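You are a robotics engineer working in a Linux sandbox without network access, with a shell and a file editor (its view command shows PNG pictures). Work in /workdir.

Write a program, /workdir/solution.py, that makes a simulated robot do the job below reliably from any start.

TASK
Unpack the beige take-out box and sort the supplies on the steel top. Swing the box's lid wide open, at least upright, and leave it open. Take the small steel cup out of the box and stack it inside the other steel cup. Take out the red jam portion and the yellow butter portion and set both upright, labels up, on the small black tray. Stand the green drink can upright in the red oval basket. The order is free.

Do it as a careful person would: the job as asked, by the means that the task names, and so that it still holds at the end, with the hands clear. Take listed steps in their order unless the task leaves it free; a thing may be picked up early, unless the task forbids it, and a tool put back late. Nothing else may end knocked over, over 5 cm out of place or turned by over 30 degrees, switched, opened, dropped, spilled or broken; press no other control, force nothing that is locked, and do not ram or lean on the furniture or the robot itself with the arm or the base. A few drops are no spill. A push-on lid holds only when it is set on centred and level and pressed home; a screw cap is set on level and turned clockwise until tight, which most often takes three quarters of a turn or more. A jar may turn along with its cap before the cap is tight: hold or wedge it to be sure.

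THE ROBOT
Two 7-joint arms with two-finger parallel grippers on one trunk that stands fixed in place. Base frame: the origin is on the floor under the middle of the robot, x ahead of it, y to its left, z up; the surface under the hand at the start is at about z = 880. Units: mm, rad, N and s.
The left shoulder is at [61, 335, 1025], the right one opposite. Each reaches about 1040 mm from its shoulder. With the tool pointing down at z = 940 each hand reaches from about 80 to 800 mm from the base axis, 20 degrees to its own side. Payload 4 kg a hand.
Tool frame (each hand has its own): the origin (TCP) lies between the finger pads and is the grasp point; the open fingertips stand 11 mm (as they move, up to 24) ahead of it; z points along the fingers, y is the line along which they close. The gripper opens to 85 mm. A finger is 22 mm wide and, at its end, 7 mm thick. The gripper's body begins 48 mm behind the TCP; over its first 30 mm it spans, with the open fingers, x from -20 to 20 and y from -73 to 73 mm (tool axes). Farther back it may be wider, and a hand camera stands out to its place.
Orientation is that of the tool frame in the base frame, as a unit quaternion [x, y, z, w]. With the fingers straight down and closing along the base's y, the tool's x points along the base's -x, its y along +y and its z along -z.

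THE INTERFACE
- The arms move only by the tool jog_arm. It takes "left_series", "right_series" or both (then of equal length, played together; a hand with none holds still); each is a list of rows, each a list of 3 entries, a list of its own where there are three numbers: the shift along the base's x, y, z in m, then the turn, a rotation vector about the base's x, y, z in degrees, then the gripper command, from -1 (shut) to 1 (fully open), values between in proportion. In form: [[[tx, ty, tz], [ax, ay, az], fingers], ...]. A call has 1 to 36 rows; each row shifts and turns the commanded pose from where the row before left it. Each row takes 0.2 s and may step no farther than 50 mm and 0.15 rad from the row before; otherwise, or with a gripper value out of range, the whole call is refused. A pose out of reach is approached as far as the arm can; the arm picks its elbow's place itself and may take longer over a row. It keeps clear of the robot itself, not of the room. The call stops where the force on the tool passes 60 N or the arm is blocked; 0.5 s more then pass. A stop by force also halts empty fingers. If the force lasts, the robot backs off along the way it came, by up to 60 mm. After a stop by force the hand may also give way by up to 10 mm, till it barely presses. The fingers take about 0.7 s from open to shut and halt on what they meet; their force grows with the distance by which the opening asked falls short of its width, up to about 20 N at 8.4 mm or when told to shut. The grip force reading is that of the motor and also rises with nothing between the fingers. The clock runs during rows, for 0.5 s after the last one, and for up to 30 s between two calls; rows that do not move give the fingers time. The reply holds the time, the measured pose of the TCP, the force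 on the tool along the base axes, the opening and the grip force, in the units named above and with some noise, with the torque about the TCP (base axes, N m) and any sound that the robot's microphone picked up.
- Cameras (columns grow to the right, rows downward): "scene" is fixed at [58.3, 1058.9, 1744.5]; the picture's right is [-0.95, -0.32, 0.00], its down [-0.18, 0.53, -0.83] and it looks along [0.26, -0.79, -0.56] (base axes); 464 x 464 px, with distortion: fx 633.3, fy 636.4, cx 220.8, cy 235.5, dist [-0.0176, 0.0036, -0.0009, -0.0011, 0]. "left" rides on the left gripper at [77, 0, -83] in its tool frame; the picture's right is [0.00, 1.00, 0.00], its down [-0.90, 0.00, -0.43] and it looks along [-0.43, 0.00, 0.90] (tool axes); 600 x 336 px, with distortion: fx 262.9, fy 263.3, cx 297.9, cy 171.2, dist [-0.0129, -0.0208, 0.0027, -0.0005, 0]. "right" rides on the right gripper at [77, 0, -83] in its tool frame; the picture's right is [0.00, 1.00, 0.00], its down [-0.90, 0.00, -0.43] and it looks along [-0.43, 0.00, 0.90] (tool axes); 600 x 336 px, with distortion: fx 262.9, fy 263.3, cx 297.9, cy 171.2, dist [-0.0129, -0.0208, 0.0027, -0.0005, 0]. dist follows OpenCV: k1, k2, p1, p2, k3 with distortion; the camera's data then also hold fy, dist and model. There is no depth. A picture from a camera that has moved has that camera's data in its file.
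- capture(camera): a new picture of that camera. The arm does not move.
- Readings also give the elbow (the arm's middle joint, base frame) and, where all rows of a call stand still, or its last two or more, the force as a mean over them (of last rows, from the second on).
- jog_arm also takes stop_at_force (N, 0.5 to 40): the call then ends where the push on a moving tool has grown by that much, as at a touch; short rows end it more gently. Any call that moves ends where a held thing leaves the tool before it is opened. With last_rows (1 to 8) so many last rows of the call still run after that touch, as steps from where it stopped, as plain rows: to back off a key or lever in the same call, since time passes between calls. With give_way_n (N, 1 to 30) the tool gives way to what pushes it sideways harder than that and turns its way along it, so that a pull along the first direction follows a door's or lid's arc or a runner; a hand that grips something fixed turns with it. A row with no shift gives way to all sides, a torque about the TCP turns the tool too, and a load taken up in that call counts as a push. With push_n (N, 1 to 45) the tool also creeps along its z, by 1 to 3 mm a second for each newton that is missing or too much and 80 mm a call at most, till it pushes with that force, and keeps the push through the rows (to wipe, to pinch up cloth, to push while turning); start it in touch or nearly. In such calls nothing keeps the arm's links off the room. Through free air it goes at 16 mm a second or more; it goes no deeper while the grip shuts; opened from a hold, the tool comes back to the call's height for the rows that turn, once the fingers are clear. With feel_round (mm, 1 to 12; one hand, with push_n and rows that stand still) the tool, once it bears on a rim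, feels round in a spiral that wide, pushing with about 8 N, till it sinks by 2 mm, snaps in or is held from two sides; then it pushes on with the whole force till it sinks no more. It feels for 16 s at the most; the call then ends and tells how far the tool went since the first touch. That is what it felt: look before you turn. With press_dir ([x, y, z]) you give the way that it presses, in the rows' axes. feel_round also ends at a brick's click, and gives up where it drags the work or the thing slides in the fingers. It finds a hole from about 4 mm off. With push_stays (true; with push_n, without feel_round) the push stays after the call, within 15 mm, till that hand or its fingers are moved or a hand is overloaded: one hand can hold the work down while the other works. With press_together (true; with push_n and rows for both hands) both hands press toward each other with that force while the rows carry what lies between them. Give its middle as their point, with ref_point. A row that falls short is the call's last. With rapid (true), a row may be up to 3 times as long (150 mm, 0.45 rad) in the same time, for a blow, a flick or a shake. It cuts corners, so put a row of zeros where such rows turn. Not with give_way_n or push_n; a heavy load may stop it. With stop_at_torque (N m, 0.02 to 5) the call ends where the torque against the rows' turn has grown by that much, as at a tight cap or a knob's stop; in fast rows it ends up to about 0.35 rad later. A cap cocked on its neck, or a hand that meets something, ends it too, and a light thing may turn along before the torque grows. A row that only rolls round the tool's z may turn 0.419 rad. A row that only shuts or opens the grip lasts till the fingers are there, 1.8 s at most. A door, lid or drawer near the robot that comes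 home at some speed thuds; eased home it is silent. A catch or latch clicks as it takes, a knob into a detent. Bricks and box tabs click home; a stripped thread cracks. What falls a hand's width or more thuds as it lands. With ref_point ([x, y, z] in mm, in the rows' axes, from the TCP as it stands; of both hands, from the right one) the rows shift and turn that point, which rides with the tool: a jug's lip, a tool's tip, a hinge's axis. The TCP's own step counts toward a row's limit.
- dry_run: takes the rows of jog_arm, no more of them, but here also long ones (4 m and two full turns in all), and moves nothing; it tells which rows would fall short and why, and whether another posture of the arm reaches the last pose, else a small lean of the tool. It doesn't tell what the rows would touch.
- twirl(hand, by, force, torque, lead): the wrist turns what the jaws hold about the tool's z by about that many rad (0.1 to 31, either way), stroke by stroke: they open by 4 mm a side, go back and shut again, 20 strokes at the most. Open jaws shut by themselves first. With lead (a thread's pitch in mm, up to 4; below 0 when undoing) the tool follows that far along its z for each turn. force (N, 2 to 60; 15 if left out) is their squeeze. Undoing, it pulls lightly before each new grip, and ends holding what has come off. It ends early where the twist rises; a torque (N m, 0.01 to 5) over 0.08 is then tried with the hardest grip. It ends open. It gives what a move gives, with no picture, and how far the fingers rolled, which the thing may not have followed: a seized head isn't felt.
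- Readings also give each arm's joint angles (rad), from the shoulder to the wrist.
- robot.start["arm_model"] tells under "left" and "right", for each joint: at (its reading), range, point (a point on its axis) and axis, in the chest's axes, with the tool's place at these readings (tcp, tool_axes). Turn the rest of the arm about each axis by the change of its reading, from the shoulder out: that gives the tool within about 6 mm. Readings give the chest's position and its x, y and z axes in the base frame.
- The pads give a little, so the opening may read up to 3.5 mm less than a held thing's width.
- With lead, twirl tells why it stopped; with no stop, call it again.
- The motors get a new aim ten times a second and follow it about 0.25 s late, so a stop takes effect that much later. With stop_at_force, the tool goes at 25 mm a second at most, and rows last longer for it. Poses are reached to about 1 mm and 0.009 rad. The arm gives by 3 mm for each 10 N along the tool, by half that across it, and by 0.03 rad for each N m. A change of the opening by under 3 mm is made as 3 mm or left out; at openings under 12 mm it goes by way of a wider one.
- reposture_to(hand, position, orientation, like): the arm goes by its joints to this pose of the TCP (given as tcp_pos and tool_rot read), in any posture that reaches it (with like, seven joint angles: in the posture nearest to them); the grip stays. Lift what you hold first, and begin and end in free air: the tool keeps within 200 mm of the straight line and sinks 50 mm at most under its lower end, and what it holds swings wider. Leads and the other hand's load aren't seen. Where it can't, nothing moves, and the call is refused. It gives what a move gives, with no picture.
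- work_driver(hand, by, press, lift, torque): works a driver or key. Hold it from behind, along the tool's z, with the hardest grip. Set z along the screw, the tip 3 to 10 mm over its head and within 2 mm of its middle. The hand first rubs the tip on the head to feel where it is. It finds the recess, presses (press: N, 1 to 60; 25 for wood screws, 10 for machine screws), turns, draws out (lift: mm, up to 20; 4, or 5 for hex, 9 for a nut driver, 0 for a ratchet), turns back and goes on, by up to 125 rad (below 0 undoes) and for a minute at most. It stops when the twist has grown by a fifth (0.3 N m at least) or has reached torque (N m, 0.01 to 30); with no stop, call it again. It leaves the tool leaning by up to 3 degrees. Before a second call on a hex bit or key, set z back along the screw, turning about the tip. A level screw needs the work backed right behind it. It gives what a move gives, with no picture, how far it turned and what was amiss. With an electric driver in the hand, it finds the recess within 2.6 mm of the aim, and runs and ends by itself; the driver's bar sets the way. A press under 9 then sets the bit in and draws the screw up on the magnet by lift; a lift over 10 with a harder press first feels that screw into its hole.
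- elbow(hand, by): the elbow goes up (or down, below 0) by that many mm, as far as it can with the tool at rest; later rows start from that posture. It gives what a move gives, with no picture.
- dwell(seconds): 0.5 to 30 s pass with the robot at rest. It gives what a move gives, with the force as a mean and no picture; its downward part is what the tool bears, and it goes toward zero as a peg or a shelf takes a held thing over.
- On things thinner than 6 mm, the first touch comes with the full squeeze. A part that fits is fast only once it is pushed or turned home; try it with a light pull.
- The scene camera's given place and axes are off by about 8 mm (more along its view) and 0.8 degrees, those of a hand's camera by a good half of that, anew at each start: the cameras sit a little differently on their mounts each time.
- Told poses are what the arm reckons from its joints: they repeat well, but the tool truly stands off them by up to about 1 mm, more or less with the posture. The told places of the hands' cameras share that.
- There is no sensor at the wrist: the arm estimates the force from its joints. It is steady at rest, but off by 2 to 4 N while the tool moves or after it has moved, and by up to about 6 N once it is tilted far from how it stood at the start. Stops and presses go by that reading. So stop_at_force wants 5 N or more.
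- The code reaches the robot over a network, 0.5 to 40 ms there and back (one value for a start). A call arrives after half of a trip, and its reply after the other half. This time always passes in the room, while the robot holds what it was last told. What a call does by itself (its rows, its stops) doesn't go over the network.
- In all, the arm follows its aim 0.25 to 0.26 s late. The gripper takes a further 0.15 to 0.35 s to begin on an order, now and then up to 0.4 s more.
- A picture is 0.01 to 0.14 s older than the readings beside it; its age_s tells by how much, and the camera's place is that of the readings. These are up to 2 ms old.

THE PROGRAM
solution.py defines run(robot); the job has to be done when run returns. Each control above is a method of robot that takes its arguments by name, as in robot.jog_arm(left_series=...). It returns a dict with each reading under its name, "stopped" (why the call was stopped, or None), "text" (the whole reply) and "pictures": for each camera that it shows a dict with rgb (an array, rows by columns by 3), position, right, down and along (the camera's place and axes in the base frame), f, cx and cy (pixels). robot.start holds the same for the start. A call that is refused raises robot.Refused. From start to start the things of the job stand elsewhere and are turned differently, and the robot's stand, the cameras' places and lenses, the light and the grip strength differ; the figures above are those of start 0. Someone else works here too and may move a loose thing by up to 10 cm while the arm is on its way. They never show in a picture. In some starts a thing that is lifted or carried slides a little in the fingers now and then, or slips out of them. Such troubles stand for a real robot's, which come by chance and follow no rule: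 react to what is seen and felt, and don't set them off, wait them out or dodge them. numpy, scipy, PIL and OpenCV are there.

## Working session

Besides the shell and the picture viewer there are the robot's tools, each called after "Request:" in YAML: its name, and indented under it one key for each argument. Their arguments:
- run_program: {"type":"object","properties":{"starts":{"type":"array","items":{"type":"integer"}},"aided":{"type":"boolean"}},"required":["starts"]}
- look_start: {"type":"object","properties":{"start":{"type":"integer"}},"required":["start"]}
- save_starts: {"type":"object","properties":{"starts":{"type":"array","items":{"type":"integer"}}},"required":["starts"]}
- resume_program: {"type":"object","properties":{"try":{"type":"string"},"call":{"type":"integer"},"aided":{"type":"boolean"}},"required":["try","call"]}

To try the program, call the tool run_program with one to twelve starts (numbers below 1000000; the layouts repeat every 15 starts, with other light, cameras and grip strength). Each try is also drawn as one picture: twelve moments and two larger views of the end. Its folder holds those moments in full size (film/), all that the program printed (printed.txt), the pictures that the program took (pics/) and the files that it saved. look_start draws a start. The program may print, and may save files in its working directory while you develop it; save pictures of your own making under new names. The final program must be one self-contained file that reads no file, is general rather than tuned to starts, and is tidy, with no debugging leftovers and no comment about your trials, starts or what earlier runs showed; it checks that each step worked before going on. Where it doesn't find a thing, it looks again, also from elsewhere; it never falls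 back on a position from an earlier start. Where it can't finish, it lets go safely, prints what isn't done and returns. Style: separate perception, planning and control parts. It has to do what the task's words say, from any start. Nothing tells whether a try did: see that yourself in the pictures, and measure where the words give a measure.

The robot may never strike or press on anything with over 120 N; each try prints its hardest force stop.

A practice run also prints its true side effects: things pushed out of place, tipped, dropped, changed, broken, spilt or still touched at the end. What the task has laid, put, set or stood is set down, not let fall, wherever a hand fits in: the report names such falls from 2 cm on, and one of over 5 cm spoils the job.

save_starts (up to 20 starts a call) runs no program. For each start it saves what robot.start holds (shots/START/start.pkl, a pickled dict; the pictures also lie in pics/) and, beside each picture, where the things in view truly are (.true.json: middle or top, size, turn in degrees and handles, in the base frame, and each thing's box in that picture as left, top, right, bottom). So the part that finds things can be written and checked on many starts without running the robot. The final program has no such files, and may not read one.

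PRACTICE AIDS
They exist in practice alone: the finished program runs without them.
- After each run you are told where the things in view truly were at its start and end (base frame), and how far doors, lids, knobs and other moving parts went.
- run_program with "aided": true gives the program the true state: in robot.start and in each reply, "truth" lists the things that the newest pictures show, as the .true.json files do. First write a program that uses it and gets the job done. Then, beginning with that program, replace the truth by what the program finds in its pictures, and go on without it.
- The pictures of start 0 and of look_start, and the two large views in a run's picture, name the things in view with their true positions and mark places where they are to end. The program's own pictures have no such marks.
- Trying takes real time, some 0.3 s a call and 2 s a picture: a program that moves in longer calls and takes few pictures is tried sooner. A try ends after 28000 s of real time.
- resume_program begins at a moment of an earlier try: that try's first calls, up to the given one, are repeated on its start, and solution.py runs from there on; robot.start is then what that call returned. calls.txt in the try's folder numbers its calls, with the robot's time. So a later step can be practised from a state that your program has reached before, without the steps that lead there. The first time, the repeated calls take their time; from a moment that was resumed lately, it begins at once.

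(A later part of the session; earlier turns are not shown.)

```bash
cd /workdir; cat dev/p0_head.py dev/p1_shapes.py dev/p2_see.py
```

```text
"""Unpack a take-out box and sort the supplies on the steel top.

Parts: shapes, perception, planning, control, and the job that ties them together.
Lengths are in mm and angles in degrees, in the robot's base frame unless said otherwise.
"""
import copy
import itertools
from dataclasses import dataclass, field, replace

import cv2
import numpy as np
from scipy.spatial.transform import Rotation

# ======================================================================================
# Shapes
# ======================================================================================

UP = np.array([0.0, 0.0, 1.0])
TOP_Z = 880.0
WORK_AREA = np.array([[235.0, -400.0], [920.0, 400.0]])
HANDS = ("left", "right")
SIDE = {"left": 1, "right": -1}
FULL_OPENING = 85.0
CAMERA_PLACE = np.array([77.0, 0.0, -83.0])

FLOOR = 4.0                   # of the box, the tray and the basket, over the top
NESTED = 19.0                 # how much higher a cup stands inside another
BOX_HALF, BOX_HEIGHT, BOX_CORNER, BOX_WALL = np.array([75.0, 100.0]), 40.0, 23.0, 2.5
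LID_DEPTH, LID_TAB, LID_GOAL = 23.0, 166.0, 113.0
TRAY_HALF, TRAY_HEIGHT, TRAY_CORNER, TRAY_WALL = np.array([85.0, 55.0]), 13.0, 11.0, 7.0
BASKET_HALF, BASKET_FOOT_HALF, BASKET_HEIGHT = np.array([112.5, 77.5]), np.array([71.0, 50.0]), 43.0


@dataclass(frozen=True)
class Round:
    """A thing that is round about its axis, and how the fingers take it."""
    profile: tuple            # (height, radius) from its foot to its top
    rings: tuple              # (height, radius, where) of the edges that run round it
    grip_below_top: float     # where the pads bear, down from the top
    grip_overlap: float       # how far the fingertips reach past that place
    openings: tuple           # of the fingers as they come down round it, the roomiest first

    @property
    def height(self):
        return self.profile[-1][0]

    @property
    def width(self):
        return 2 * max(radius for _, radius in self.profile)

    def radius(self, height):
        return np.interp(height, *zip(*self.profile))


PORTION = Round(((0, 13.0), (26.0, 16.5), (26.5, 19.0), (27.8, 19.0)),
                ((27.8, 18.9, "top"), (0, 13.0, "foot")), 0.0, 17.0, (54.0, 47.0, 43.0))
CUP = Round(((0, 21.0), (37.0, 30.6)),
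            ((36.8, 30.3, "top"), (2.0, 20.0, "inside"), (0, 21.0, "foot")), 0.0, 13.0, (80.0, 72.0, 67.0))
CAN = Round(((0, 27.0), (9.0, 33.0), (107.0, 33.0), (122.0, 27.0)),
            ((122.0, 26.8, "top"), (119.0, 24.2, "top"), (107.0, 33.1, "side"), (9.0, 33.1, "side")),
            28.0, 17.0, (85.0, 76.0))
ROUND = {"jam": PORTION, "butter": PORTION, "cup": CUP, "other cup": CUP, "can": CAN}


@dataclass
class Thing:
    """Where a thing is: the middle of its foot, its turn, its axis and, of the box, the lid."""
    name: str
    foot: np.ndarray
    yaw: float = 0.0
    axis: np.ndarray = field(default_factory=UP.copy)
    lid: float = 0.0

    def to_local(self, points):
        return (points - self.foot) @ about_z(self.yaw)

    def to_base(self, points):
        return points @ about_z(self.yaw).T + self.foot

    def along(self, height):
        return self.foot + height * self.axis

    @property
    def middle(self):
        return self.along(ROUND[self.name].height / 2 if self.name in ROUND else 20.0)

    @property
    def lean(self):
        return np.degrees(np.arccos(np.clip(self.axis[2], -1, 1)))


def about_z(angle):
    """The turn about z, for one angle or many."""
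    c, s = np.cos(np.radians(angle)), np.sin(np.radians(angle))
    return np.stack([c, -s, 0 * c, s, c, 0 * c, 0 * c, 0 * c, 0 * c + 1], -1).reshape(np.shape(angle) + (3, 3))


def unit(v):
    return v / np.maximum(np.linalg.norm(v, axis=-1, keepdims=True), 1e-9)


HINGE = np.array([BOX_HALF[0], 0.0, BOX_HEIGHT])


def lid_axes(angle):
    """The lid's axes in the box's frame, as columns: out from the hinge, sideways, into its hollow."""
    c, s = np.cos(np.radians(angle)), np.sin(np.radians(angle))
    return np.stack([-c, 0 * c, s, 0 * c, 0 * c + 1, 0 * c, s, 0 * c, c], -1).reshape(np.shape(angle) + (3, 3))


def tip_depth(opening):
    """How far the fingertips stand ahead of the TCP at this opening."""
    return 11.0 + np.sqrt(57.0 ** 2 - (opening / 2 - 6.0) ** 2) - np.sqrt(57.0 ** 2 - 36.5 ** 2)


def circle_points(radius, z, count):
    """A closed ring of points; the radius may be a pair, for an oval."""
    angle = np.linspace(0, 2 * np.pi, count + 1)
    return np.column_stack([np.stack([np.cos(angle), np.sin(angle)], 1) * radius, np.full(count + 1, z)])


def outline_points(half, corner, z, count):
    """A closed ring of evenly spaced points on a rectangle with rounded corners."""
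    angle = np.radians(np.arange(4)[:, None] * 90 + np.linspace(0, 90, 7))
    quadrant = np.array([[1, 1], [-1, 1], [-1, -1], [1, -1]])[:, None]
    path = (quadrant * (half - corner) + corner * np.stack([np.cos(angle), np.sin(angle)], -1)).reshape(-1, 2)
    path = np.vstack([path, path[:1]])
    run = np.concatenate([[0], np.cumsum(np.linalg.norm(np.diff(path, axis=0), axis=1))])
    at = np.linspace(0, run[-1], count + 1)
    return np.column_stack([np.interp(at, run, path[:, 0]), np.interp(at, run, path[:, 1]), np.full(count + 1, z)])


def block_points(xs, ys, zs, spacing):
    """Points on the surface of a block; the spacing may differ along its three axes."""
    axes = [np.linspace(lo, hi, max(2, int(np.ceil(abs(hi - lo) / gap)) + 1))
            for (lo, hi), gap in zip((xs, ys, zs), np.broadcast_to(spacing, 3))]
    grid = np.stack(np.meshgrid(*axes, indexing="ij"), -1)
    inner = np.zeros(grid.shape[:3], bool)
    inner[1:-1, 1:-1, 1:-1] = True
    return grid[~inner]


def round_points(thing, count=16):
    """Points on a round thing."""
    shape = ROUND[thing.name]
    heights = np.union1d(np.linspace(0, shape.height, 5), [height for height, _ in shape.profile])
    rings = np.concatenate([circle_points(shape.radius(height), height, count) for height in heights])
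    return Rotation.align_vectors([thing.axis], [UP])[0].apply(rings) + thing.foot


def outline_distance(xy, half, corner):
    """Signed distance to a rectangle with rounded corners."""
    q = np.abs(xy) - (half - corner)
    return np.linalg.norm(np.maximum(q, 0), axis=-1) + np.minimum(q.max(-1), 0) - corner


def oval_distance(xy, half):
    """Signed distance to an oval; exact on its line and near enough off it."""
    xy = np.abs(xy) + 1e-3
    size = np.linalg.norm(xy / half, axis=-1)
    return size * (size - 1) / np.linalg.norm(xy / half ** 2, axis=-1)


def floor_margin(vessel, points):
    """How far inside the floor of the box, the tray or the basket these points lie, seen from above."""
    xy = vessel.to_local(points)[..., :2]
    if vessel.name == "basket":
        return -oval_distance(xy, BASKET_FOOT_HALF)
    if vessel.name == "tray":
        return -outline_distance(xy, TRAY_HALF, TRAY_CORNER) - TRAY_WALL
    return -outline_distance(xy, BOX_HALF, BOX_CORNER) - BOX_WALL


def tool_frame(readings, hand):
    """The measured place and axes of a tool."""
    return np.array(readings[hand + "_tcp_pos"], float), Rotation.from_quat(readings[hand + "_tool_rot"]).as_matrix()


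# ======================================================================================
# Perception
# ======================================================================================
# A thing is found by drawing guesses of its edges and coloured patches into the pictures and
# keeping the guess that the pictures bear out best.

LABEL = {"jam": "red", "butter": "yellow"}


def ramp(value, low, high):
    return np.clip((value - low) / (high - low), 0, 1)


def edge_field(rgb):
    """Edge strength against the local contrast, times the cosine and sine of twice its angle."""
    r, g, b = np.moveaxis(rgb, 2, 0)
    smooth = cv2.GaussianBlur(np.dstack([(r + g + b) / 3, r - g, (r + g) / 2 - b]), (0, 0), 0.7)
    gx = cv2.Scharr(smooth, cv2.CV_32F, 1, 0, scale=1 / 32)
    gy = cv2.Scharr(smooth, cv2.CV_32F, 0, 1, scale=1 / 32)
    xx, yy, xy = [cv2.GaussianBlur(part.sum(2), (0, 0), 0.6) for part in (gx * gx, gy * gy, gx * gy)]
    strength = np.sqrt(xx + yy)
    around = cv2.GaussianBlur(strength, (0, 0), 3.5)
    weight = np.clip((strength - around) / (around + 1.0), 0, 1.2) / (xx + yy + 1e-6)
    return np.dstack([(xx - yy) * weight, 2 * xy * weight])


def forgiving(edges):
    """The edge field with faint and strong edges made more alike, and a pixel wider."""
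    strength = np.minimum(np.linalg.norm(edges, axis=2) / 0.5, 1)
    strength = np.maximum(strength, 0.8 * cv2.dilate(strength, cv2.getStructuringElement(cv2.MORPH_CROSS, (3, 3))))
    return unit(cv2.GaussianBlur(edges, (0, 0), 0.7)) * strength[..., None]


def colour_maps(rgb):
    """How much each pixel has each of the colours that matter, from 0 to 1."""
    hue, saturation, value = np.moveaxis(cv2.cvtColor(cv2.GaussianBlur(rgb, (0, 0), 0.7) / 255, cv2.COLOR_RGB2HSV), 2, 0)

    def near(middle, spread):
        return ramp(np.abs((hue - middle + 180) % 360 - 180), spread + 8, spread) * ramp(value, 0.05, 0.1)

    maps = {"red": near(357, 14) * ramp(saturation, 0.32, 0.48),
            "yellow": near(47, 10) * ramp(saturation, 0.42, 0.56),
            "green": near(102, 34) * ramp(saturation, 0.16, 0.3),
            "beige": near(42, 14) * ramp(saturation, 0.07, 0.14) * ramp(saturation, 0.62, 0.5),
            "dark": ramp(np.log(value + 0.02), np.log(0.7), np.log(0.08))}
    return {name: image.astype(np.float32) for name, image in maps.items()}


def lookup(image, pixels):
    """The image's values at an array of pixels that has one row for each guess."""
    return cv2.remap(image, np.ascontiguousarray(pixels, np.float32), None, cv2.INTER_LINEAR)


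def blot(mask, pixels):
    """Rubs out the convex hull of the pixels, and a little more."""
    hull = cv2.convexHull(pixels.astype(np.int32))
    cv2.fillConvexPoly(mask, hull, 0)
    cv2.polylines(mask, [hull], True, 0, 6)


def edge_match(edges, pixels):
    """For each piece of the drawn lines, its middle, its length and how well an edge runs along it."""
    middles, (du, dv) = (pixels[:, 1:] + pixels[:, :-1]) / 2, np.moveaxis(np.diff(pixels, axis=1), 2, 0)
    squared = du * du + dv * dv + 1e-6
    found = lookup(edges, middles)
    return middles, np.sqrt(squared), (found[..., 0] * (dv * dv - du * du) - found[..., 1] * 2 * du * dv) / squared


def climb(score, guess, spread, count=120, rounds=12):
    """The best guess near this one, by the cross-entropy method; score(guesses, rough) rates them."""
    random = np.random.default_rng(0)
    guess, spread = np.array(guess, float), np.diag(np.square(spread, dtype=float))
    for turn in range(rounds):
        guesses = random.multivariate_normal(guess, spread, count)
        guesses[0] = guess
        best = guesses[np.argsort(-score(guesses, turn < rounds / 3))[:count // 8]]
        guess, spread = best.mean(0), np.atleast_2d(np.cov(best.T)) + 0.2 * spread
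    return guess


class Camera:
    """A hand's camera. It learns its colour cast, and how it sits on its mount from the open fingers."""

    MOUNT_SPREAD = np.array([4.0, 4.0, 4.0, 0.4, 0.4, 0.4])

    def __init__(self, picture, tool):
        self.lens = np.array([[picture["f"], 0, picture["cx"]], [0, picture["fy"], picture["cy"]], [0, 0, 1]])
        size = picture["rgb"].shape[1::-1]
        self.unbend = cv2.initUndistortRectifyMap(self.lens, np.array(picture["dist"], float), None, self.lens,
                                                  size, cv2.CV_32FC1)
        self.valid = cv2.remap(np.ones(size[::-1], np.uint8), *self.unbend, cv2.INTER_NEAREST)
        self.told_eye = (picture["position"] - tool[0]) @ tool[1]
        self.told_axes = tool[1].T @ np.stack([picture[key] for key in ("right", "down", "along")], 1)
        self.eye, self.axes = self.told_eye, self.told_axes
        self.finger_edges, self.finger_pictures = 0.0, 0
        self.balance = self.grey_balance(picture["rgb"])

    @staticmethod
    def grey_balance(rgb):
        pixels = rgb[::3, ::3].reshape(-1, 3).astype(float)
        pixels = pixels[(pixels.min(1) > 50) & (pixels.max(1) < 235) & (pixels.min(1) > 0.78 * pixels.max(1))]
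        return (1 / np.median(pixels / pixels.mean(1, keepdims=True), axis=0)).astype(np.float32)

    def straighten(self, rgb):
        rgb = cv2.remap(rgb.astype(np.float32), *self.unbend, cv2.INTER_CUBIC, borderMode=cv2.BORDER_REPLICATE)
        return np.clip(np.where(rgb.min(2, keepdims=True) > 235, rgb, rgb * self.balance), 0, 255)

    def pixels(self, points, eye=None, axes=None):
        """Where points of the tool frame show, for the camera as it sits or for many guesses of that."""
        eye, axes = (self.eye, self.axes) if eye is None else (eye[:, None], axes)
        seen = (points - eye) @ axes @ self.lens.T
        return seen[..., :2] / np.maximum(seen[..., 2:], 1.0)

    def learn_mount(self, edges):
        """Takes the edges of one more picture with fully open fingers."""
        self.finger_edges, self.finger_pictures = self.finger_edges + edges, self.finger_pictures + 1
        sharp = self.finger_edges / self.finger_pictures
        blurred = cv2.GaussianBlur(sharp, (0, 0), 2.5)
        ends = [((-7, 0, 10.1), (7, 0, 10.1), 10), ((-10.1, 0, 7), (-10.1, 0, -22), 12),
                ((10, 1.5, 9.1), (10, 6, 9.1), 6), ((11, 7, 8), (11, 7, -25), 12), ((11, 1.9, 7), (11, 1.9, -25), 12),
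                ((11, 2.5, -26.7), (11, 6, -26.7), 5), ((7, 13.9, -6), (7, 13.9, -24), 8)]
        lines = [(np.linspace(a, b, count + 1) + [0, 42.55, 0]) * [1, side, 1] for a, b, count in ends for side in (1, -1)]

        def seat(errors):
            turns = Rotation.from_rotvec(errors[:, 3:], degrees=True).as_matrix()
            return self.told_eye + errors[:, :3], turns @ self.told_axes

        def score(errors, rough):
            eyes, axes = seat(errors)
            match = [edge_match(blurred if rough else sharp, self.pixels(line, eyes, axes))[2] for line in lines]
            return np.hstack(match).mean(1) - 0.004 * ((errors / self.MOUNT_SPREAD) ** 2).sum(1)

        eyes, axes = seat(climb(score, np.zeros(6), self.MOUNT_SPREAD, 400, 22)[None])
        self.eye, self.axes = eyes[0], axes[0]

    def clear_of_hand(self, opening):
        """The pixels that the fingers don't hide."""
        inner, tip = opening / 2, tip_depth(opening)
        parts = [block_points((-11, 11), (inner, inner + 7.5), (tip - 38, tip), 99),
                 block_points((-8, 8), (inner + 7, inner + 14), (tip - 50, tip - 12), 99),
                 np.vstack([block_points((-15, 15), (inner - 2, inner + 22), (tip - 50, tip - 38), 99),
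                            block_points((-15, 15), (8, 68), (-62, -55), 99)])]
        clear = cv2.erode(self.valid, np.ones((5, 5), np.uint8), borderValue=0).astype(np.float32)
        for part in parts:
            blot(clear, self.pixels(part))
            blot(clear, self.pixels(part * [1, -1, 1]))
        return clear


class View:
    """One picture, made ready for rating guesses."""

    def __init__(self, camera, rgb, tool, opening):
        self.camera, self.tool, self.opening = camera, tool, opening
        rgb = camera.straighten(rgb)
        self.sharp_edges, self.colours = edge_field(rgb), colour_maps(rgb)
        self.edges = 0.8 * forgiving(self.sharp_edges) + 0.25 * self.sharp_edges
        self.blurred_edges = 1.5 * cv2.GaussianBlur(self.edges, (0, 0), 2.5)
        self.clear = camera.clear_of_hand(opening)

    def behind(self, thing):
        """This view without the pixels that a round thing hides."""
        view = copy.copy(self)
        view.clear = self.clear.copy()
        pixels = self.pixels(np.zeros((1, 3)), np.eye(3)[None], round_points(thing))[0]
        if np.abs(pixels).max() < 999:
            blot(view.clear, pixels)
        return view

    @property
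    def eye(self):
        return self.tool[0] + self.tool[1] @ self.camera.eye

    def pixels(self, origins, axes, points):
        """Where the same points show when they are put into each of many frames."""
        project = self.camera.lens @ (self.tool[1] @ self.camera.axes).T
        maps = np.concatenate([project @ axes, ((origins - self.eye) @ project.T)[..., None]], -1)
        seen = maps.reshape(-1, 4).astype(np.float32) @ np.column_stack([points, np.ones(len(points))]).T.astype(np.float32)
        u, v, depth = np.moveaxis(seen.reshape(len(origins), 3, -1), 1, 0)
        ahead = depth > 20
        depth = np.where(ahead, depth, np.float32(1))
        return np.stack([np.where(ahead, u / depth, np.float32(-999)), v / depth], -1)


class Evidence:
    """Sums how well the views bear out the lines and patches drawn for each of many guesses."""

    def __init__(self, rough):
        self.rough = rough
        self.sums = {}

    def add(self, key, values, weights):
        total = self.sums.setdefault(key, [0.0, 0.0])
        total[0] = total[0] + (values * weights).sum(1)
        total[1] = total[1] + weights.sum(1)

    def line(self, view, origins, axes, points, shown=1.0):
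        middles, lengths, match = edge_match(view.blurred_edges if self.rough else view.edges,
                                             view.pixels(origins, axes, points))
        self.add("edges", match, shown * lookup(view.clear, middles) * np.minimum(lengths / 3, 1))

    def patch(self, key, view, origins, axes, points, colour, shown=1.0):
        pixels = view.pixels(origins, axes, points)
        self.add(key, lookup(view.colours[colour], pixels), shown * lookup(view.clear, pixels))

    def mean(self, key, doubt, expected=0.0):
        """The mean of what was seen, drawn toward the expected value where little was."""
        total, weight = self.sums[key]
        return (total + doubt * expected) / (weight + doubt)


def middles_of(points):
    return (points[1:] + points[:-1]) / 2


def rate_basket(views, feet, yaws, rough):
    found, axes = Evidence(rough), about_z(yaws)
    for view in views:
        found.line(view, feet, axes, circle_points(BASKET_HALF, BASKET_HEIGHT, 48))
        found.patch("in", view, feet, axes, circle_points(BASKET_HALF - 7, BASKET_HEIGHT, 20), "red")
        found.patch("out", view, feet, axes, circle_points(BASKET_HALF + 7, BASKET_HEIGHT, 20), "red")
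    return 0.5 * found.mean("edges", 12) + 0.6 * (found.mean("in", 4) - found.mean("out", 2))


def rate_tray(views, feet, yaws, rough):
    found, axes = Evidence(rough), about_z(yaws)
    rim, inner, outer = [outline_points(TRAY_HALF + grown, max(TRAY_CORNER + grown, 1), TRAY_HEIGHT, count)
                         for grown, count in ((0, 56), (-4, 24), (5, 24))]
    for view in views:
        found.line(view, feet, axes, rim)
        found.patch("in", view, feet, axes, inner, "dark")
        found.patch("out", view, feet, axes, outer, "dark")
    dark = found.mean("in", 4)
    return found.mean("edges", 14) + 0.6 * np.minimum(dark - found.mean("out", 4), 0.4) + np.minimum(dark - 0.45, 0)


def rate_box(views, feet, yaws, lids, rough):
    found, axes, swing = Evidence(rough), about_z(yaws), lid_axes(lids)
    hinges, lid_frames = feet + axes @ HINGE, axes @ swing
    rim, inner_rim = [outline_points(BOX_HALF - inset, BOX_CORNER - inset, BOX_HEIGHT, 56) for inset in (0.2, 2.4)]
    lid_rim, lid_top = [outline_points(BOX_HALF - 0.5, BOX_CORNER, z, 40) + [BOX_HALF[0], 0, 0] for z in (1.0, LID_DEPTH - 1)]
    inner = outline_points(BOX_HALF - 6, BOX_CORNER, BOX_HEIGHT, 24)
    lid_inner = outline_points(BOX_HALF - 6, BOX_CORNER, LID_DEPTH / 2, 16) + [BOX_HALF[0], 0, 0]
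    normals = unit(np.cross(np.diff(lid_rim, axis=0), UP))
    for view in views:
        eye = np.einsum("ni,nij->nj", view.eye - hinges, lid_frames)[:, None]
        points = (middles_of(rim) - HINGE) @ swing
        share = (LID_DEPTH / 2 - points[..., 2:]) / (eye[..., 2:] - points[..., 2:] + 1e-6)
        crossing = (points + share * (eye - points))[..., :2] - [BOX_HALF[0], 0]
        hidden = (share[..., 0] > 0) & (share[..., 0] < 1) & (np.abs(crossing) < BOX_HALF).all(-1)
        facing = eye[:, 0] @ normals.T > (middles_of(lid_rim) * normals).sum(1)
        found.line(view, feet, axes, rim, 0.7 * ~hidden)
        if not rough:
            found.line(view, feet, axes, inner_rim, 0.5 * ~hidden)
        found.line(view, hinges, lid_frames, lid_rim, facing | (eye[..., 2] < 0))
        found.line(view, hinges, lid_frames, lid_top, facing ^ (eye[..., 2] > LID_DEPTH))
        found.patch("in", view, feet, axes, inner, "beige")
        found.patch("in", view, hinges, lid_frames, lid_inner, "beige")
    return found.mean("edges", 25) + 0.8 * found.mean("in", 4) - 0.55


def rate_round(name, views, feet, axes, rough):
    """Rates guesses of a round thing. Each is drawn in a frame whose x points to the camera's side."""
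    shape, found = ROUND[name], Evidence(rough)
    low, high = shape.profile[1:3] if shape is CAN else shape.profile[:2]
    slope = (high[1] - low[1]) / (high[0] - low[0])
    for view in views:
        height = ((view.eye - feet) * axes).sum(1)[:, None]
        toward = view.eye - feet - height * axes
        away = np.linalg.norm(toward, axis=1)[:, None] + 1e-6
        frames = np.stack([unit(toward), np.cross(axes, unit(toward)), axes], -1)
        limb = (low[1] + slope * (height - low[0])) / away
        for z, radius, where in shape.rings:
            ring = circle_points(radius, z, 32)
            x, y = middles_of(ring)[:, :2].T
            shown = x / radius > limb
            if where == "top":
                shown = shown | (height > z)
            elif where == "foot":
                shown = 0.5 * (shown | (height < z))
            elif where == "inside":
                share = (shape.height - z) / np.maximum(height - z, 1e-6)
                shown = 0.5 * ((share < 1) & (np.hypot(x + share * (away - x), y - share * y) < shape.width / 2 - 1))
            elif shape is CAN and z > shape.height / 2:
                shown = shown | (height - z > 0.4 * (away - x))
            found.line(view, feet, frames, ring, shown)
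        flank = np.linspace([low[1], 0, low[0]], [high[1], 0, high[0]], 17 if shape is CAN else 7)
        for side in (1, -1):
            turned = frames @ about_z(side * np.degrees(np.arccos(np.clip(limb[:, 0], -1, 1))))
            found.line(view, feet, turned, flank, np.abs(limb) < 0.95)
            if shape is CAN:
                found.patch("out", view, feet, turned, np.linspace([39, 0, 50], [39, 0, 100], 4), "green", limb < 0.9)
        if shape is CAN:
            band = np.concatenate([circle_points(33.0, z, 16)[[14, 15, 0, 1, 2]] for z in (50, 74, 94, 101)])
            found.patch("in", view, feet, frames, band, "green", ramp(band[:, 0] / 33 - limb, 0, 0.3))
            found.patch("out", view, feet, frames, circle_points(20.0, shape.height, 6), "green", height > shape.height)
        elif shape is PORTION:
            colour, up = LABEL[name], height > shape.height
            found.patch("in", view, feet, frames, circle_points(15.5, shape.height, 12), colour, up)
            found.patch("out", view, feet, frames, circle_points(23.0, shape.height, 12), colour, up)
        else:
            for colour in LABEL.values():
                found.patch("out", view, feet, frames, circle_points(24.0, shape.height, 8), colour)
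    if shape is CAN:
        return found.mean("edges", 25) + 0.5 * (found.mean("in", 4, 0.3) - found.mean("out", 4))
    if shape is PORTION:
        return 0.6 * found.mean("edges", 10) + 0.6 * (found.mean("in", 3) - found.mean("out", 3))
    return 1.3 * found.mean("edges", 12) - found.mean("out", 4)
```

```bash
cd /workdir; cat dev/p2b_find.py dev/p4_ctrl.py dev/trace.py
```

```text
def grid(*axes):
    return np.stack(np.meshgrid(*axes, indexing="ij"), -1).reshape(-1, len(axes))


def in_batches(function, guesses, size=4000):
    parts = [function(guesses[first:first + size]) for first in range(0, len(guesses), size)]
    return np.concatenate(parts) if parts else np.zeros(0)


def best_share(views, places, offsets, colour=None):
    """For each place, the largest share of the points round it that one view shows, or shows in a colour."""
    def share(part):
        axes = np.broadcast_to(np.eye(3), (len(part), 3, 3))
        return np.max([lookup(view.colours[colour] if colour else view.clear, view.pixels(part, axes, offsets)).mean(1)
                       for view in views], axis=0)
    return in_batches(share, places)


def search(score, guesses, spread, tries=5):
    """Climbs from the best few of many guesses and gives the highest summit."""
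    rough, summits = in_batches(lambda part: score(part, True), guesses), []
    while len(summits) < tries and np.isfinite(rough).any():
        start = guesses[rough.argmax()]
        rough[(np.abs(guesses - start) <= 2.5 * spread).all(1)] = -np.inf
        summits.append(climb(score, start, spread))
    return max(summits, key=lambda summit: score(summit[None], False)[0])


def rim_points(name):
    """The upper edge of an upright thing, in its own frame."""
    if name in ROUND:
        return circle_points(ROUND[name].width / 2, ROUND[name].height, 16)
    if name == "basket":
        return circle_points(BASKET_HALF, BASKET_HEIGHT, 16)
    if name == "tray":
        return outline_points(TRAY_HALF, TRAY_CORNER, TRAY_HEIGHT, 32)
    return outline_points(BOX_HALF, BOX_CORNER, BOX_HEIGHT, 32)


HINTS = {"box": (circle_points(45.0, BOX_HEIGHT, 8), "beige", 0.3),
         "basket": (circle_points(55.0, BASKET_HEIGHT, 8), "red", 0.2),
         "tray": (circle_points(35.0, TRAY_HEIGHT, 8), "dark", 0.12),
         "jam": (circle_points(13.0, PORTION.height, 8), "red", 0.3),
         "butter": (circle_points(13.0, PORTION.height, 8), "yellow", 0.3)}
GOOD_SCORE = {"box": 0.5, "basket": 0.55, "tray": 0.65, "can": 0.5, "jam": 0.55, "butter": 0.55, "cup": 0.42,
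              "other cup": 0.42}


def find_standing(name, views, places, step, floor_at, yaws, lids, last=None):
    """The best-rated way for a thing to stand at one of the places, as (score, thing).

    Where the views leave something open, it stays as it was last seen.
    """
    def rate(guesses, rough):
        feet = np.column_stack([guesses[:, :2], floor_at(guesses[:, :2])])
        if name in ROUND:
            return rate_round(name, views, feet, np.broadcast_to(UP, feet.shape), rough)
        if name == "box":
            return rate_box(views, feet, guesses[:, 2], guesses[:, 3], rough)
        return (rate_tray if name == "tray" else rate_basket)(views, feet, guesses[:, 2], rough)

    def score(guesses, rough):
        if last is None:
            return rate(guesses, rough)
        change = np.linalg.norm(guesses - [*last.foot[:2], last.yaw, last.lid][:guesses.shape[1]], axis=1)
        return rate(guesses, rough) + 0.06 * np.exp(-change ** 2 / 72) - 0.0003 * change

    if name in HINTS:
        offsets, colour, least = HINTS[name]
        places = places[best_share(views, places, offsets, colour) > least]
    if not len(places):
        return 0.0, None
    more = [] if name in ROUND else [np.arange(*yaws, 0.9 * step)] + [lids] * (name == "box")
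    guesses = grid(np.arange(len(places)), *more)
    guesses = np.column_stack([places[guesses[:, 0].astype(int), :2], guesses[:, 1:]])
    best = search(score, guesses, np.array([step, step, 0.9 * step, 6.0][:guesses.shape[1]]))
    yaw, lid = [*best[2:], 0.0, 0.0][:2]
    thing = Thing(name, np.array([*best[:2], floor_at(best[None, :2])[0]]), yaw, lid=lid)
    return float(rate(best[None], False)[0]), thing


def refine_round(thing, views, shift=2.5, lean=4.0):
    """Fits the place and the axis of a round thing freely, near the given ones; gives (score, thing)."""
    shape = ROUND[thing.name]
    across = Rotation.align_vectors([thing.axis], [UP])[0].as_matrix()[:, :2].T

    def placed(changes):
        axes = unit(thing.axis + np.radians(changes[:, 3:]) @ across)
        return thing.along(shape.height) + changes[:, :3] - shape.height * axes, axes

    spread = np.array([shift] * 3 + [lean] * 2)
    best = climb(lambda changes, rough: rate_round(thing.name, views, *placed(changes), rough)
                 - 0.01 * np.sqrt(((changes / spread) ** 2).sum(1) + 0.1), np.zeros(5), spread, 320, 18)
    feet, axes = placed(best[None])
    return float(rate_round(thing.name, views, feet, axes, False)[0]), Thing(thing.name, feet[0], axis=axes[0])


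class Scene:
    """What the hands' cameras have shown of the things."""

    def __init__(self, robot):
        self.robot = robot
        self.things = {}
        self.doubtful = set()
        self.cameras = {hand: Camera(robot.start["pictures"][hand], tool_frame(robot.start, hand)) for hand in HANDS}

    def view(self, hand, picture, readings):
        camera, opening = self.cameras[hand], readings[hand + "_width"]
        view = View(camera, picture["rgb"], tool_frame(readings, hand), opening)
        if opening > FULL_OPENING - 0.5 and camera.finger_pictures < 8:
            camera.learn_mount(view.sharp_edges)
        return view

    def start_views(self):
        return [self.view(hand, self.robot.start["pictures"][hand], self.robot.start) for hand in HANDS]

    def capture(self, hand, readings):
        return self.view(hand, self.robot.capture(camera=hand)["pictures"][hand], readings)

    def others(self, *names):
        return [thing for name, thing in self.things.items() if name not in names]

    def floor_at(self, xy):
        """The height that a small thing stands at in these places."""
        points = np.column_stack([xy, np.full(len(xy), TOP_Z)])
        raised = [floor_margin(vessel, points) > 0 for vessel in self.others(*ROUND)]
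        return TOP_Z + FLOOR * np.any([np.zeros(len(xy), bool), *raised], axis=0)

    def free_places(self, name, places):
        """Leaves out the places that other things take up."""
        for other in self.others(name):
            if other.name in ROUND and name in ROUND and other.foot[2] < TOP_Z + 2 * FLOOR:
                places = places[np.linalg.norm((places - other.middle)[:, :2], axis=1) > ROUND[other.name].width / 2 + 6]
            elif other.name not in ROUND and (name == "other cup" or name not in ROUND):
                places = places[floor_margin(other, places) < -10]
        return places

    def find(self, name, views, reach=None, lids=None):
        """Looks for an upright thing anywhere, or within reach of where it was last; tells if it is there."""
        last = self.things.get(name) if reach else None
        about = last or (self.things.get("box") if reach else None)
        area = about.middle[:2] + [[-reach], [reach]] if about else WORK_AREA
        distance = min(np.linalg.norm(view.eye - np.clip(view.eye, [*area[0], 0], [*area[1], TOP_Z + 40])) for view in views)
        step = np.clip(distance / 55, 2.0, 5.0) * (1 if name in ROUND else 1.6 if name == "tray" else 2.2)
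        floor_at = self.floor_at if name in ROUND else lambda xy: np.full(len(xy), TOP_Z)
        places = grid(*[np.arange(low, high + step, step) for low, high in area.T])
        places = self.free_places(name, np.column_stack([places, floor_at(places)]))
        if ROUND.get(name) is CUP and "can" in self.things:
            views = [view.behind(self.things["can"]) for view in views]
        if name in ROUND or not last:
            core = rim_points(name) * ([1, 1, 1] if name in ROUND else [0.6, 0.6, 1])
            places = places[best_share(views, places, core) > (0.3 if last else 0.7)]
        yaws = (last.yaw - 18, last.yaw + 19) if last else (-90, 90)
        lids = lids if lids is not None else [last.lid] if last else [25.0, 70.0, 115.0]
        score, thing = find_standing(name, views, places, step, floor_at, yaws, lids, last)
        return self.accept(score, thing, last)

    def accept(self, score, thing, last):
        if thing is None:
            return False
        as_before = last is not None and np.linalg.norm(thing.foot - last.foot) < 6
        if score < GOOD_SCORE[thing.name] - 0.1 * as_before:
            return False
        self.things[thing.name] = thing
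        self.doubtful.discard(thing.name)
        return True

    def find_stack(self, view):
        """Tells whether the view shows one cup seated in the other."""
        places = grid(np.arange(-24.0, 25.0, 2.0), np.arange(-24.0, 25.0, 2.0), [0]) + self.things["other cup"].foot
        (single, _), (stacked, cup) = [find_standing("cup", [view], places, 2.0, lambda xy: np.full(len(xy), TOP_Z + rise), (), ())
                                       for rise in (0.0, NESTED)]
        if stacked < max(single, GOOD_SCORE["cup"]):
            return False
        self.things["other cup"] = Thing("other cup", cup.foot - NESTED * UP)
        return self.accept(stacked, cup, None)

    def dropped(self, thing):
        """A first guess of where a thing has landed."""
        xy = thing.middle[:2]
        return Thing(thing.name, np.array([*xy, self.floor_at(xy[None])[0]]))

    def in_view(self, name, view, least=0.5):
        thing = self.things[name]
        return best_share([view], np.zeros((1, 3)), thing.to_base(rim_points(name)))[0] > least


# ======================================================================================
# Control
# ======================================================================================

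MAX_ROWS = 36


class Arms:
    """Moves the hands and keeps the newest readings."""

    def __init__(self, robot):
        self.robot = robot
        self.readings = robot.start
        self.opening = {hand: FULL_OPENING for hand in HANDS}
        self.yaw = {hand: 0.0 for hand in HANDS}

    def frame(self, hand):
        return tool_frame(self.readings, hand)

    def pose(self, hand):
        position, axes = self.frame(hand)
        yaw = np.degrees(np.arctan2(-axes[0, 1], axes[1, 1]))
        yaw = self.yaw[hand] + (yaw - self.yaw[hand] + 180) % 360 - 180
        return make_pose(position, yaw, np.degrees(np.arctan2(-axes[2, 0], -axes[2, 2])))

    def is_at(self, hand, pose, within):
        off = self.pose(hand) - pose
        return np.linalg.norm(off[:3]) < within and np.abs(off[3:]).max() < within

    def width(self, hand):
        return self.readings[hand + "_width"]

    def rows(self, hand, poses):
        position, axes = self.frame(hand)
        rows = []
        for pose, next_axes in zip(poses, tool_axes(poses)):
            turn = Rotation.from_matrix(next_axes @ axes.T).as_rotvec(degrees=True)
            rows.append([((pose[:3] - position) / 1000).tolist(), turn.tolist(), self.finger_command(hand)])
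            position, axes = pose[:3], next_axes
        return rows

    def finger_command(self, hand):
        return float(np.clip(2 * self.opening[hand] / FULL_OPENING - 1, -1, 1))

    def send(self, hand, rows, **options):
        self.readings = self.robot.jog_arm(**{hand + "_series": rows}, **options)
        return self.readings["stopped"]

    def move(self, hand, way, step=40.0, turn=7.0, **options):
        """Follows the poses; gives the reason where the arm stopped early, else None."""
        poses = sample_way([self.pose(hand), *way], step, turn)
        for first in range(0, len(poses), MAX_ROWS):
            passed = np.vstack([self.pose(hand), poses[first:first + MAX_ROWS]])
            stopped = self.send(hand, self.rows(hand, passed[1:]), **options)
            self.yaw[hand] = passed[self.nearest(hand, passed) if stopped else -1, 3]
            if stopped:
                return stopped
        return None

    def nearest(self, hand, poses):
        position, axes = self.frame(hand)
        return (np.linalg.norm(poses[:, :3] - position, axis=1) - 50 * tool_axes(poses)[:, :, 1] @ axes[:, 1]).argmin()

    def set_fingers(self, hand, opening):
        if opening != self.opening[hand]:
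            self.opening[hand] = opening
            self.send(hand, [[[0, 0, 0], [0, 0, 0], self.finger_command(hand)]])
        return self.width(hand)

    def settle(self):
        self.readings = self.robot.dwell(seconds=0.5)
        return self.readings




# ---------------- dev tracing (not part of the final program) ----------------
import json, builtins, time, traceback
LOG=[]; TRUTH={}; JOB=[]
def tr(*a):
    with open('trace.txt','a') as f: builtins.print(*a,file=f)
def print(*a):
    builtins.print(*a); tr('!!',*a)
def _wrap(cls,name,after=None,before=None):
    f=getattr(cls,name) if cls else globals()[name]
    def g(*a,**k):
        if before: before(*a,**k)
        r=f(*a,**k)
        if after: after(r,*a,**k)
        return r
    if cls: setattr(cls,name,g)
    else: globals()[name]=g
def _send(r,s,h,rows,**o):
    x=s.readings
    tr('  t',x['time'],h,len(rows),np.round(s.pose(h)).astype(int).tolist(),'F',x[h+'_wrist_force'],'w',x[h+'_width'],('STOP '+r[:70]) if r else '',[l for l in x['text'].split('\n') if 'sound' in l.lower()] or '')
_wrap(Arms,'send',_send)
N={'jam portion':'jam','butter portion':'butter','drink can':'can','bill tray':'tray','serving basket':'basket','take-out box':'box','take-out box lid':'lid'}
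def _truth(truth):
    TRUTH.clear(); TRUTH['cups']=[t for t in truth if t['name']=='sauce cup']
    for t in truth:
        if t['name'] in N: TRUTH[N[t['name']]]=t
def _capture(s,hand,readings):
    rep=s.robot.capture(camera=hand); _truth(rep.get('truth') or [])
    import inspect
    tag='/'.join([f.function for f in inspect.stack()[2:6] if f.function not in('g','attempt','run','do_step')][::-1])
    j=JOB[0]
    LOG.append(dict(tag=tag,cam=hand,truth=rep.get('truth') or [],held=[j.held.name,j.held.foot.tolist(),j.held.axis.tolist()] if j.held else None,
        things={n:[t.foot.tolist(),float(t.yaw),t.axis.tolist(),float(t.lid)] for n,t in s.things.items()},readings={k:v for k,v in readings.items() if k.startswith(hand)}))
    json.dump(LOG,open('log.json','w')); tr(' look',len(LOG),hand,tag)
    return s.view(hand,rep['pictures'][hand],readings)
Scene.capture=_capture
_wrap(Job,'__init__',lambda r,s,robot:JOB.append(s))
def _err(t):
    c=TRUTH.get(t.name)
    if 'cup' in t.name and TRUTH.get('cups'): c=min(TRUTH['cups'],key=lambda c:np.linalg.norm(t.middle-c['centre']))
    if not c: return ''
    e=t.middle-c['centre']
    return f"err {np.round(e if t.name in ROUND else e[:2],1).tolist()} tilt {c['tilt']}"+(f" lid {t.lid-TRUTH['lid']['now']:.1f}" if t.name=='box' and 'lid' in TRUTH else '')
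def _acc(r,s,score,t,last):
    tr('    find',t and t.name,'ok' if r else 'NO',round(score,2),t and np.round(t.foot).tolist(),t and round(float(t.yaw)),t and round(float(t.lid)),t and _err(t))
_wrap(Scene,'accept',_acc)
_wrap(None,'refine_round',lambda r,*a,**k:tr('    fit',r[1].name,round(r[0],2),np.round(r[1].foot).tolist(),'lean',round(r[1].lean),_err(r[1])))
_wrap(None,'plan_transfer',lambda r,*a,**k:tr('    plan',r and (r.hand,r.opening,np.round(r.grasp).tolist(),np.round(r.release).tolist(),round(r.cost))))
_wrap(Job,'do_step',before=lambda s,step,c:tr('STEP',step,round(time.process_time())))
_wrap(Job,'inspect',before=lambda s,step:tr('INSPECT',step,round(time.process_time())))
_run=run
def run(robot):
    try: _run(robot)
    except Exception: print(traceback.format_exc()[-900:])
```

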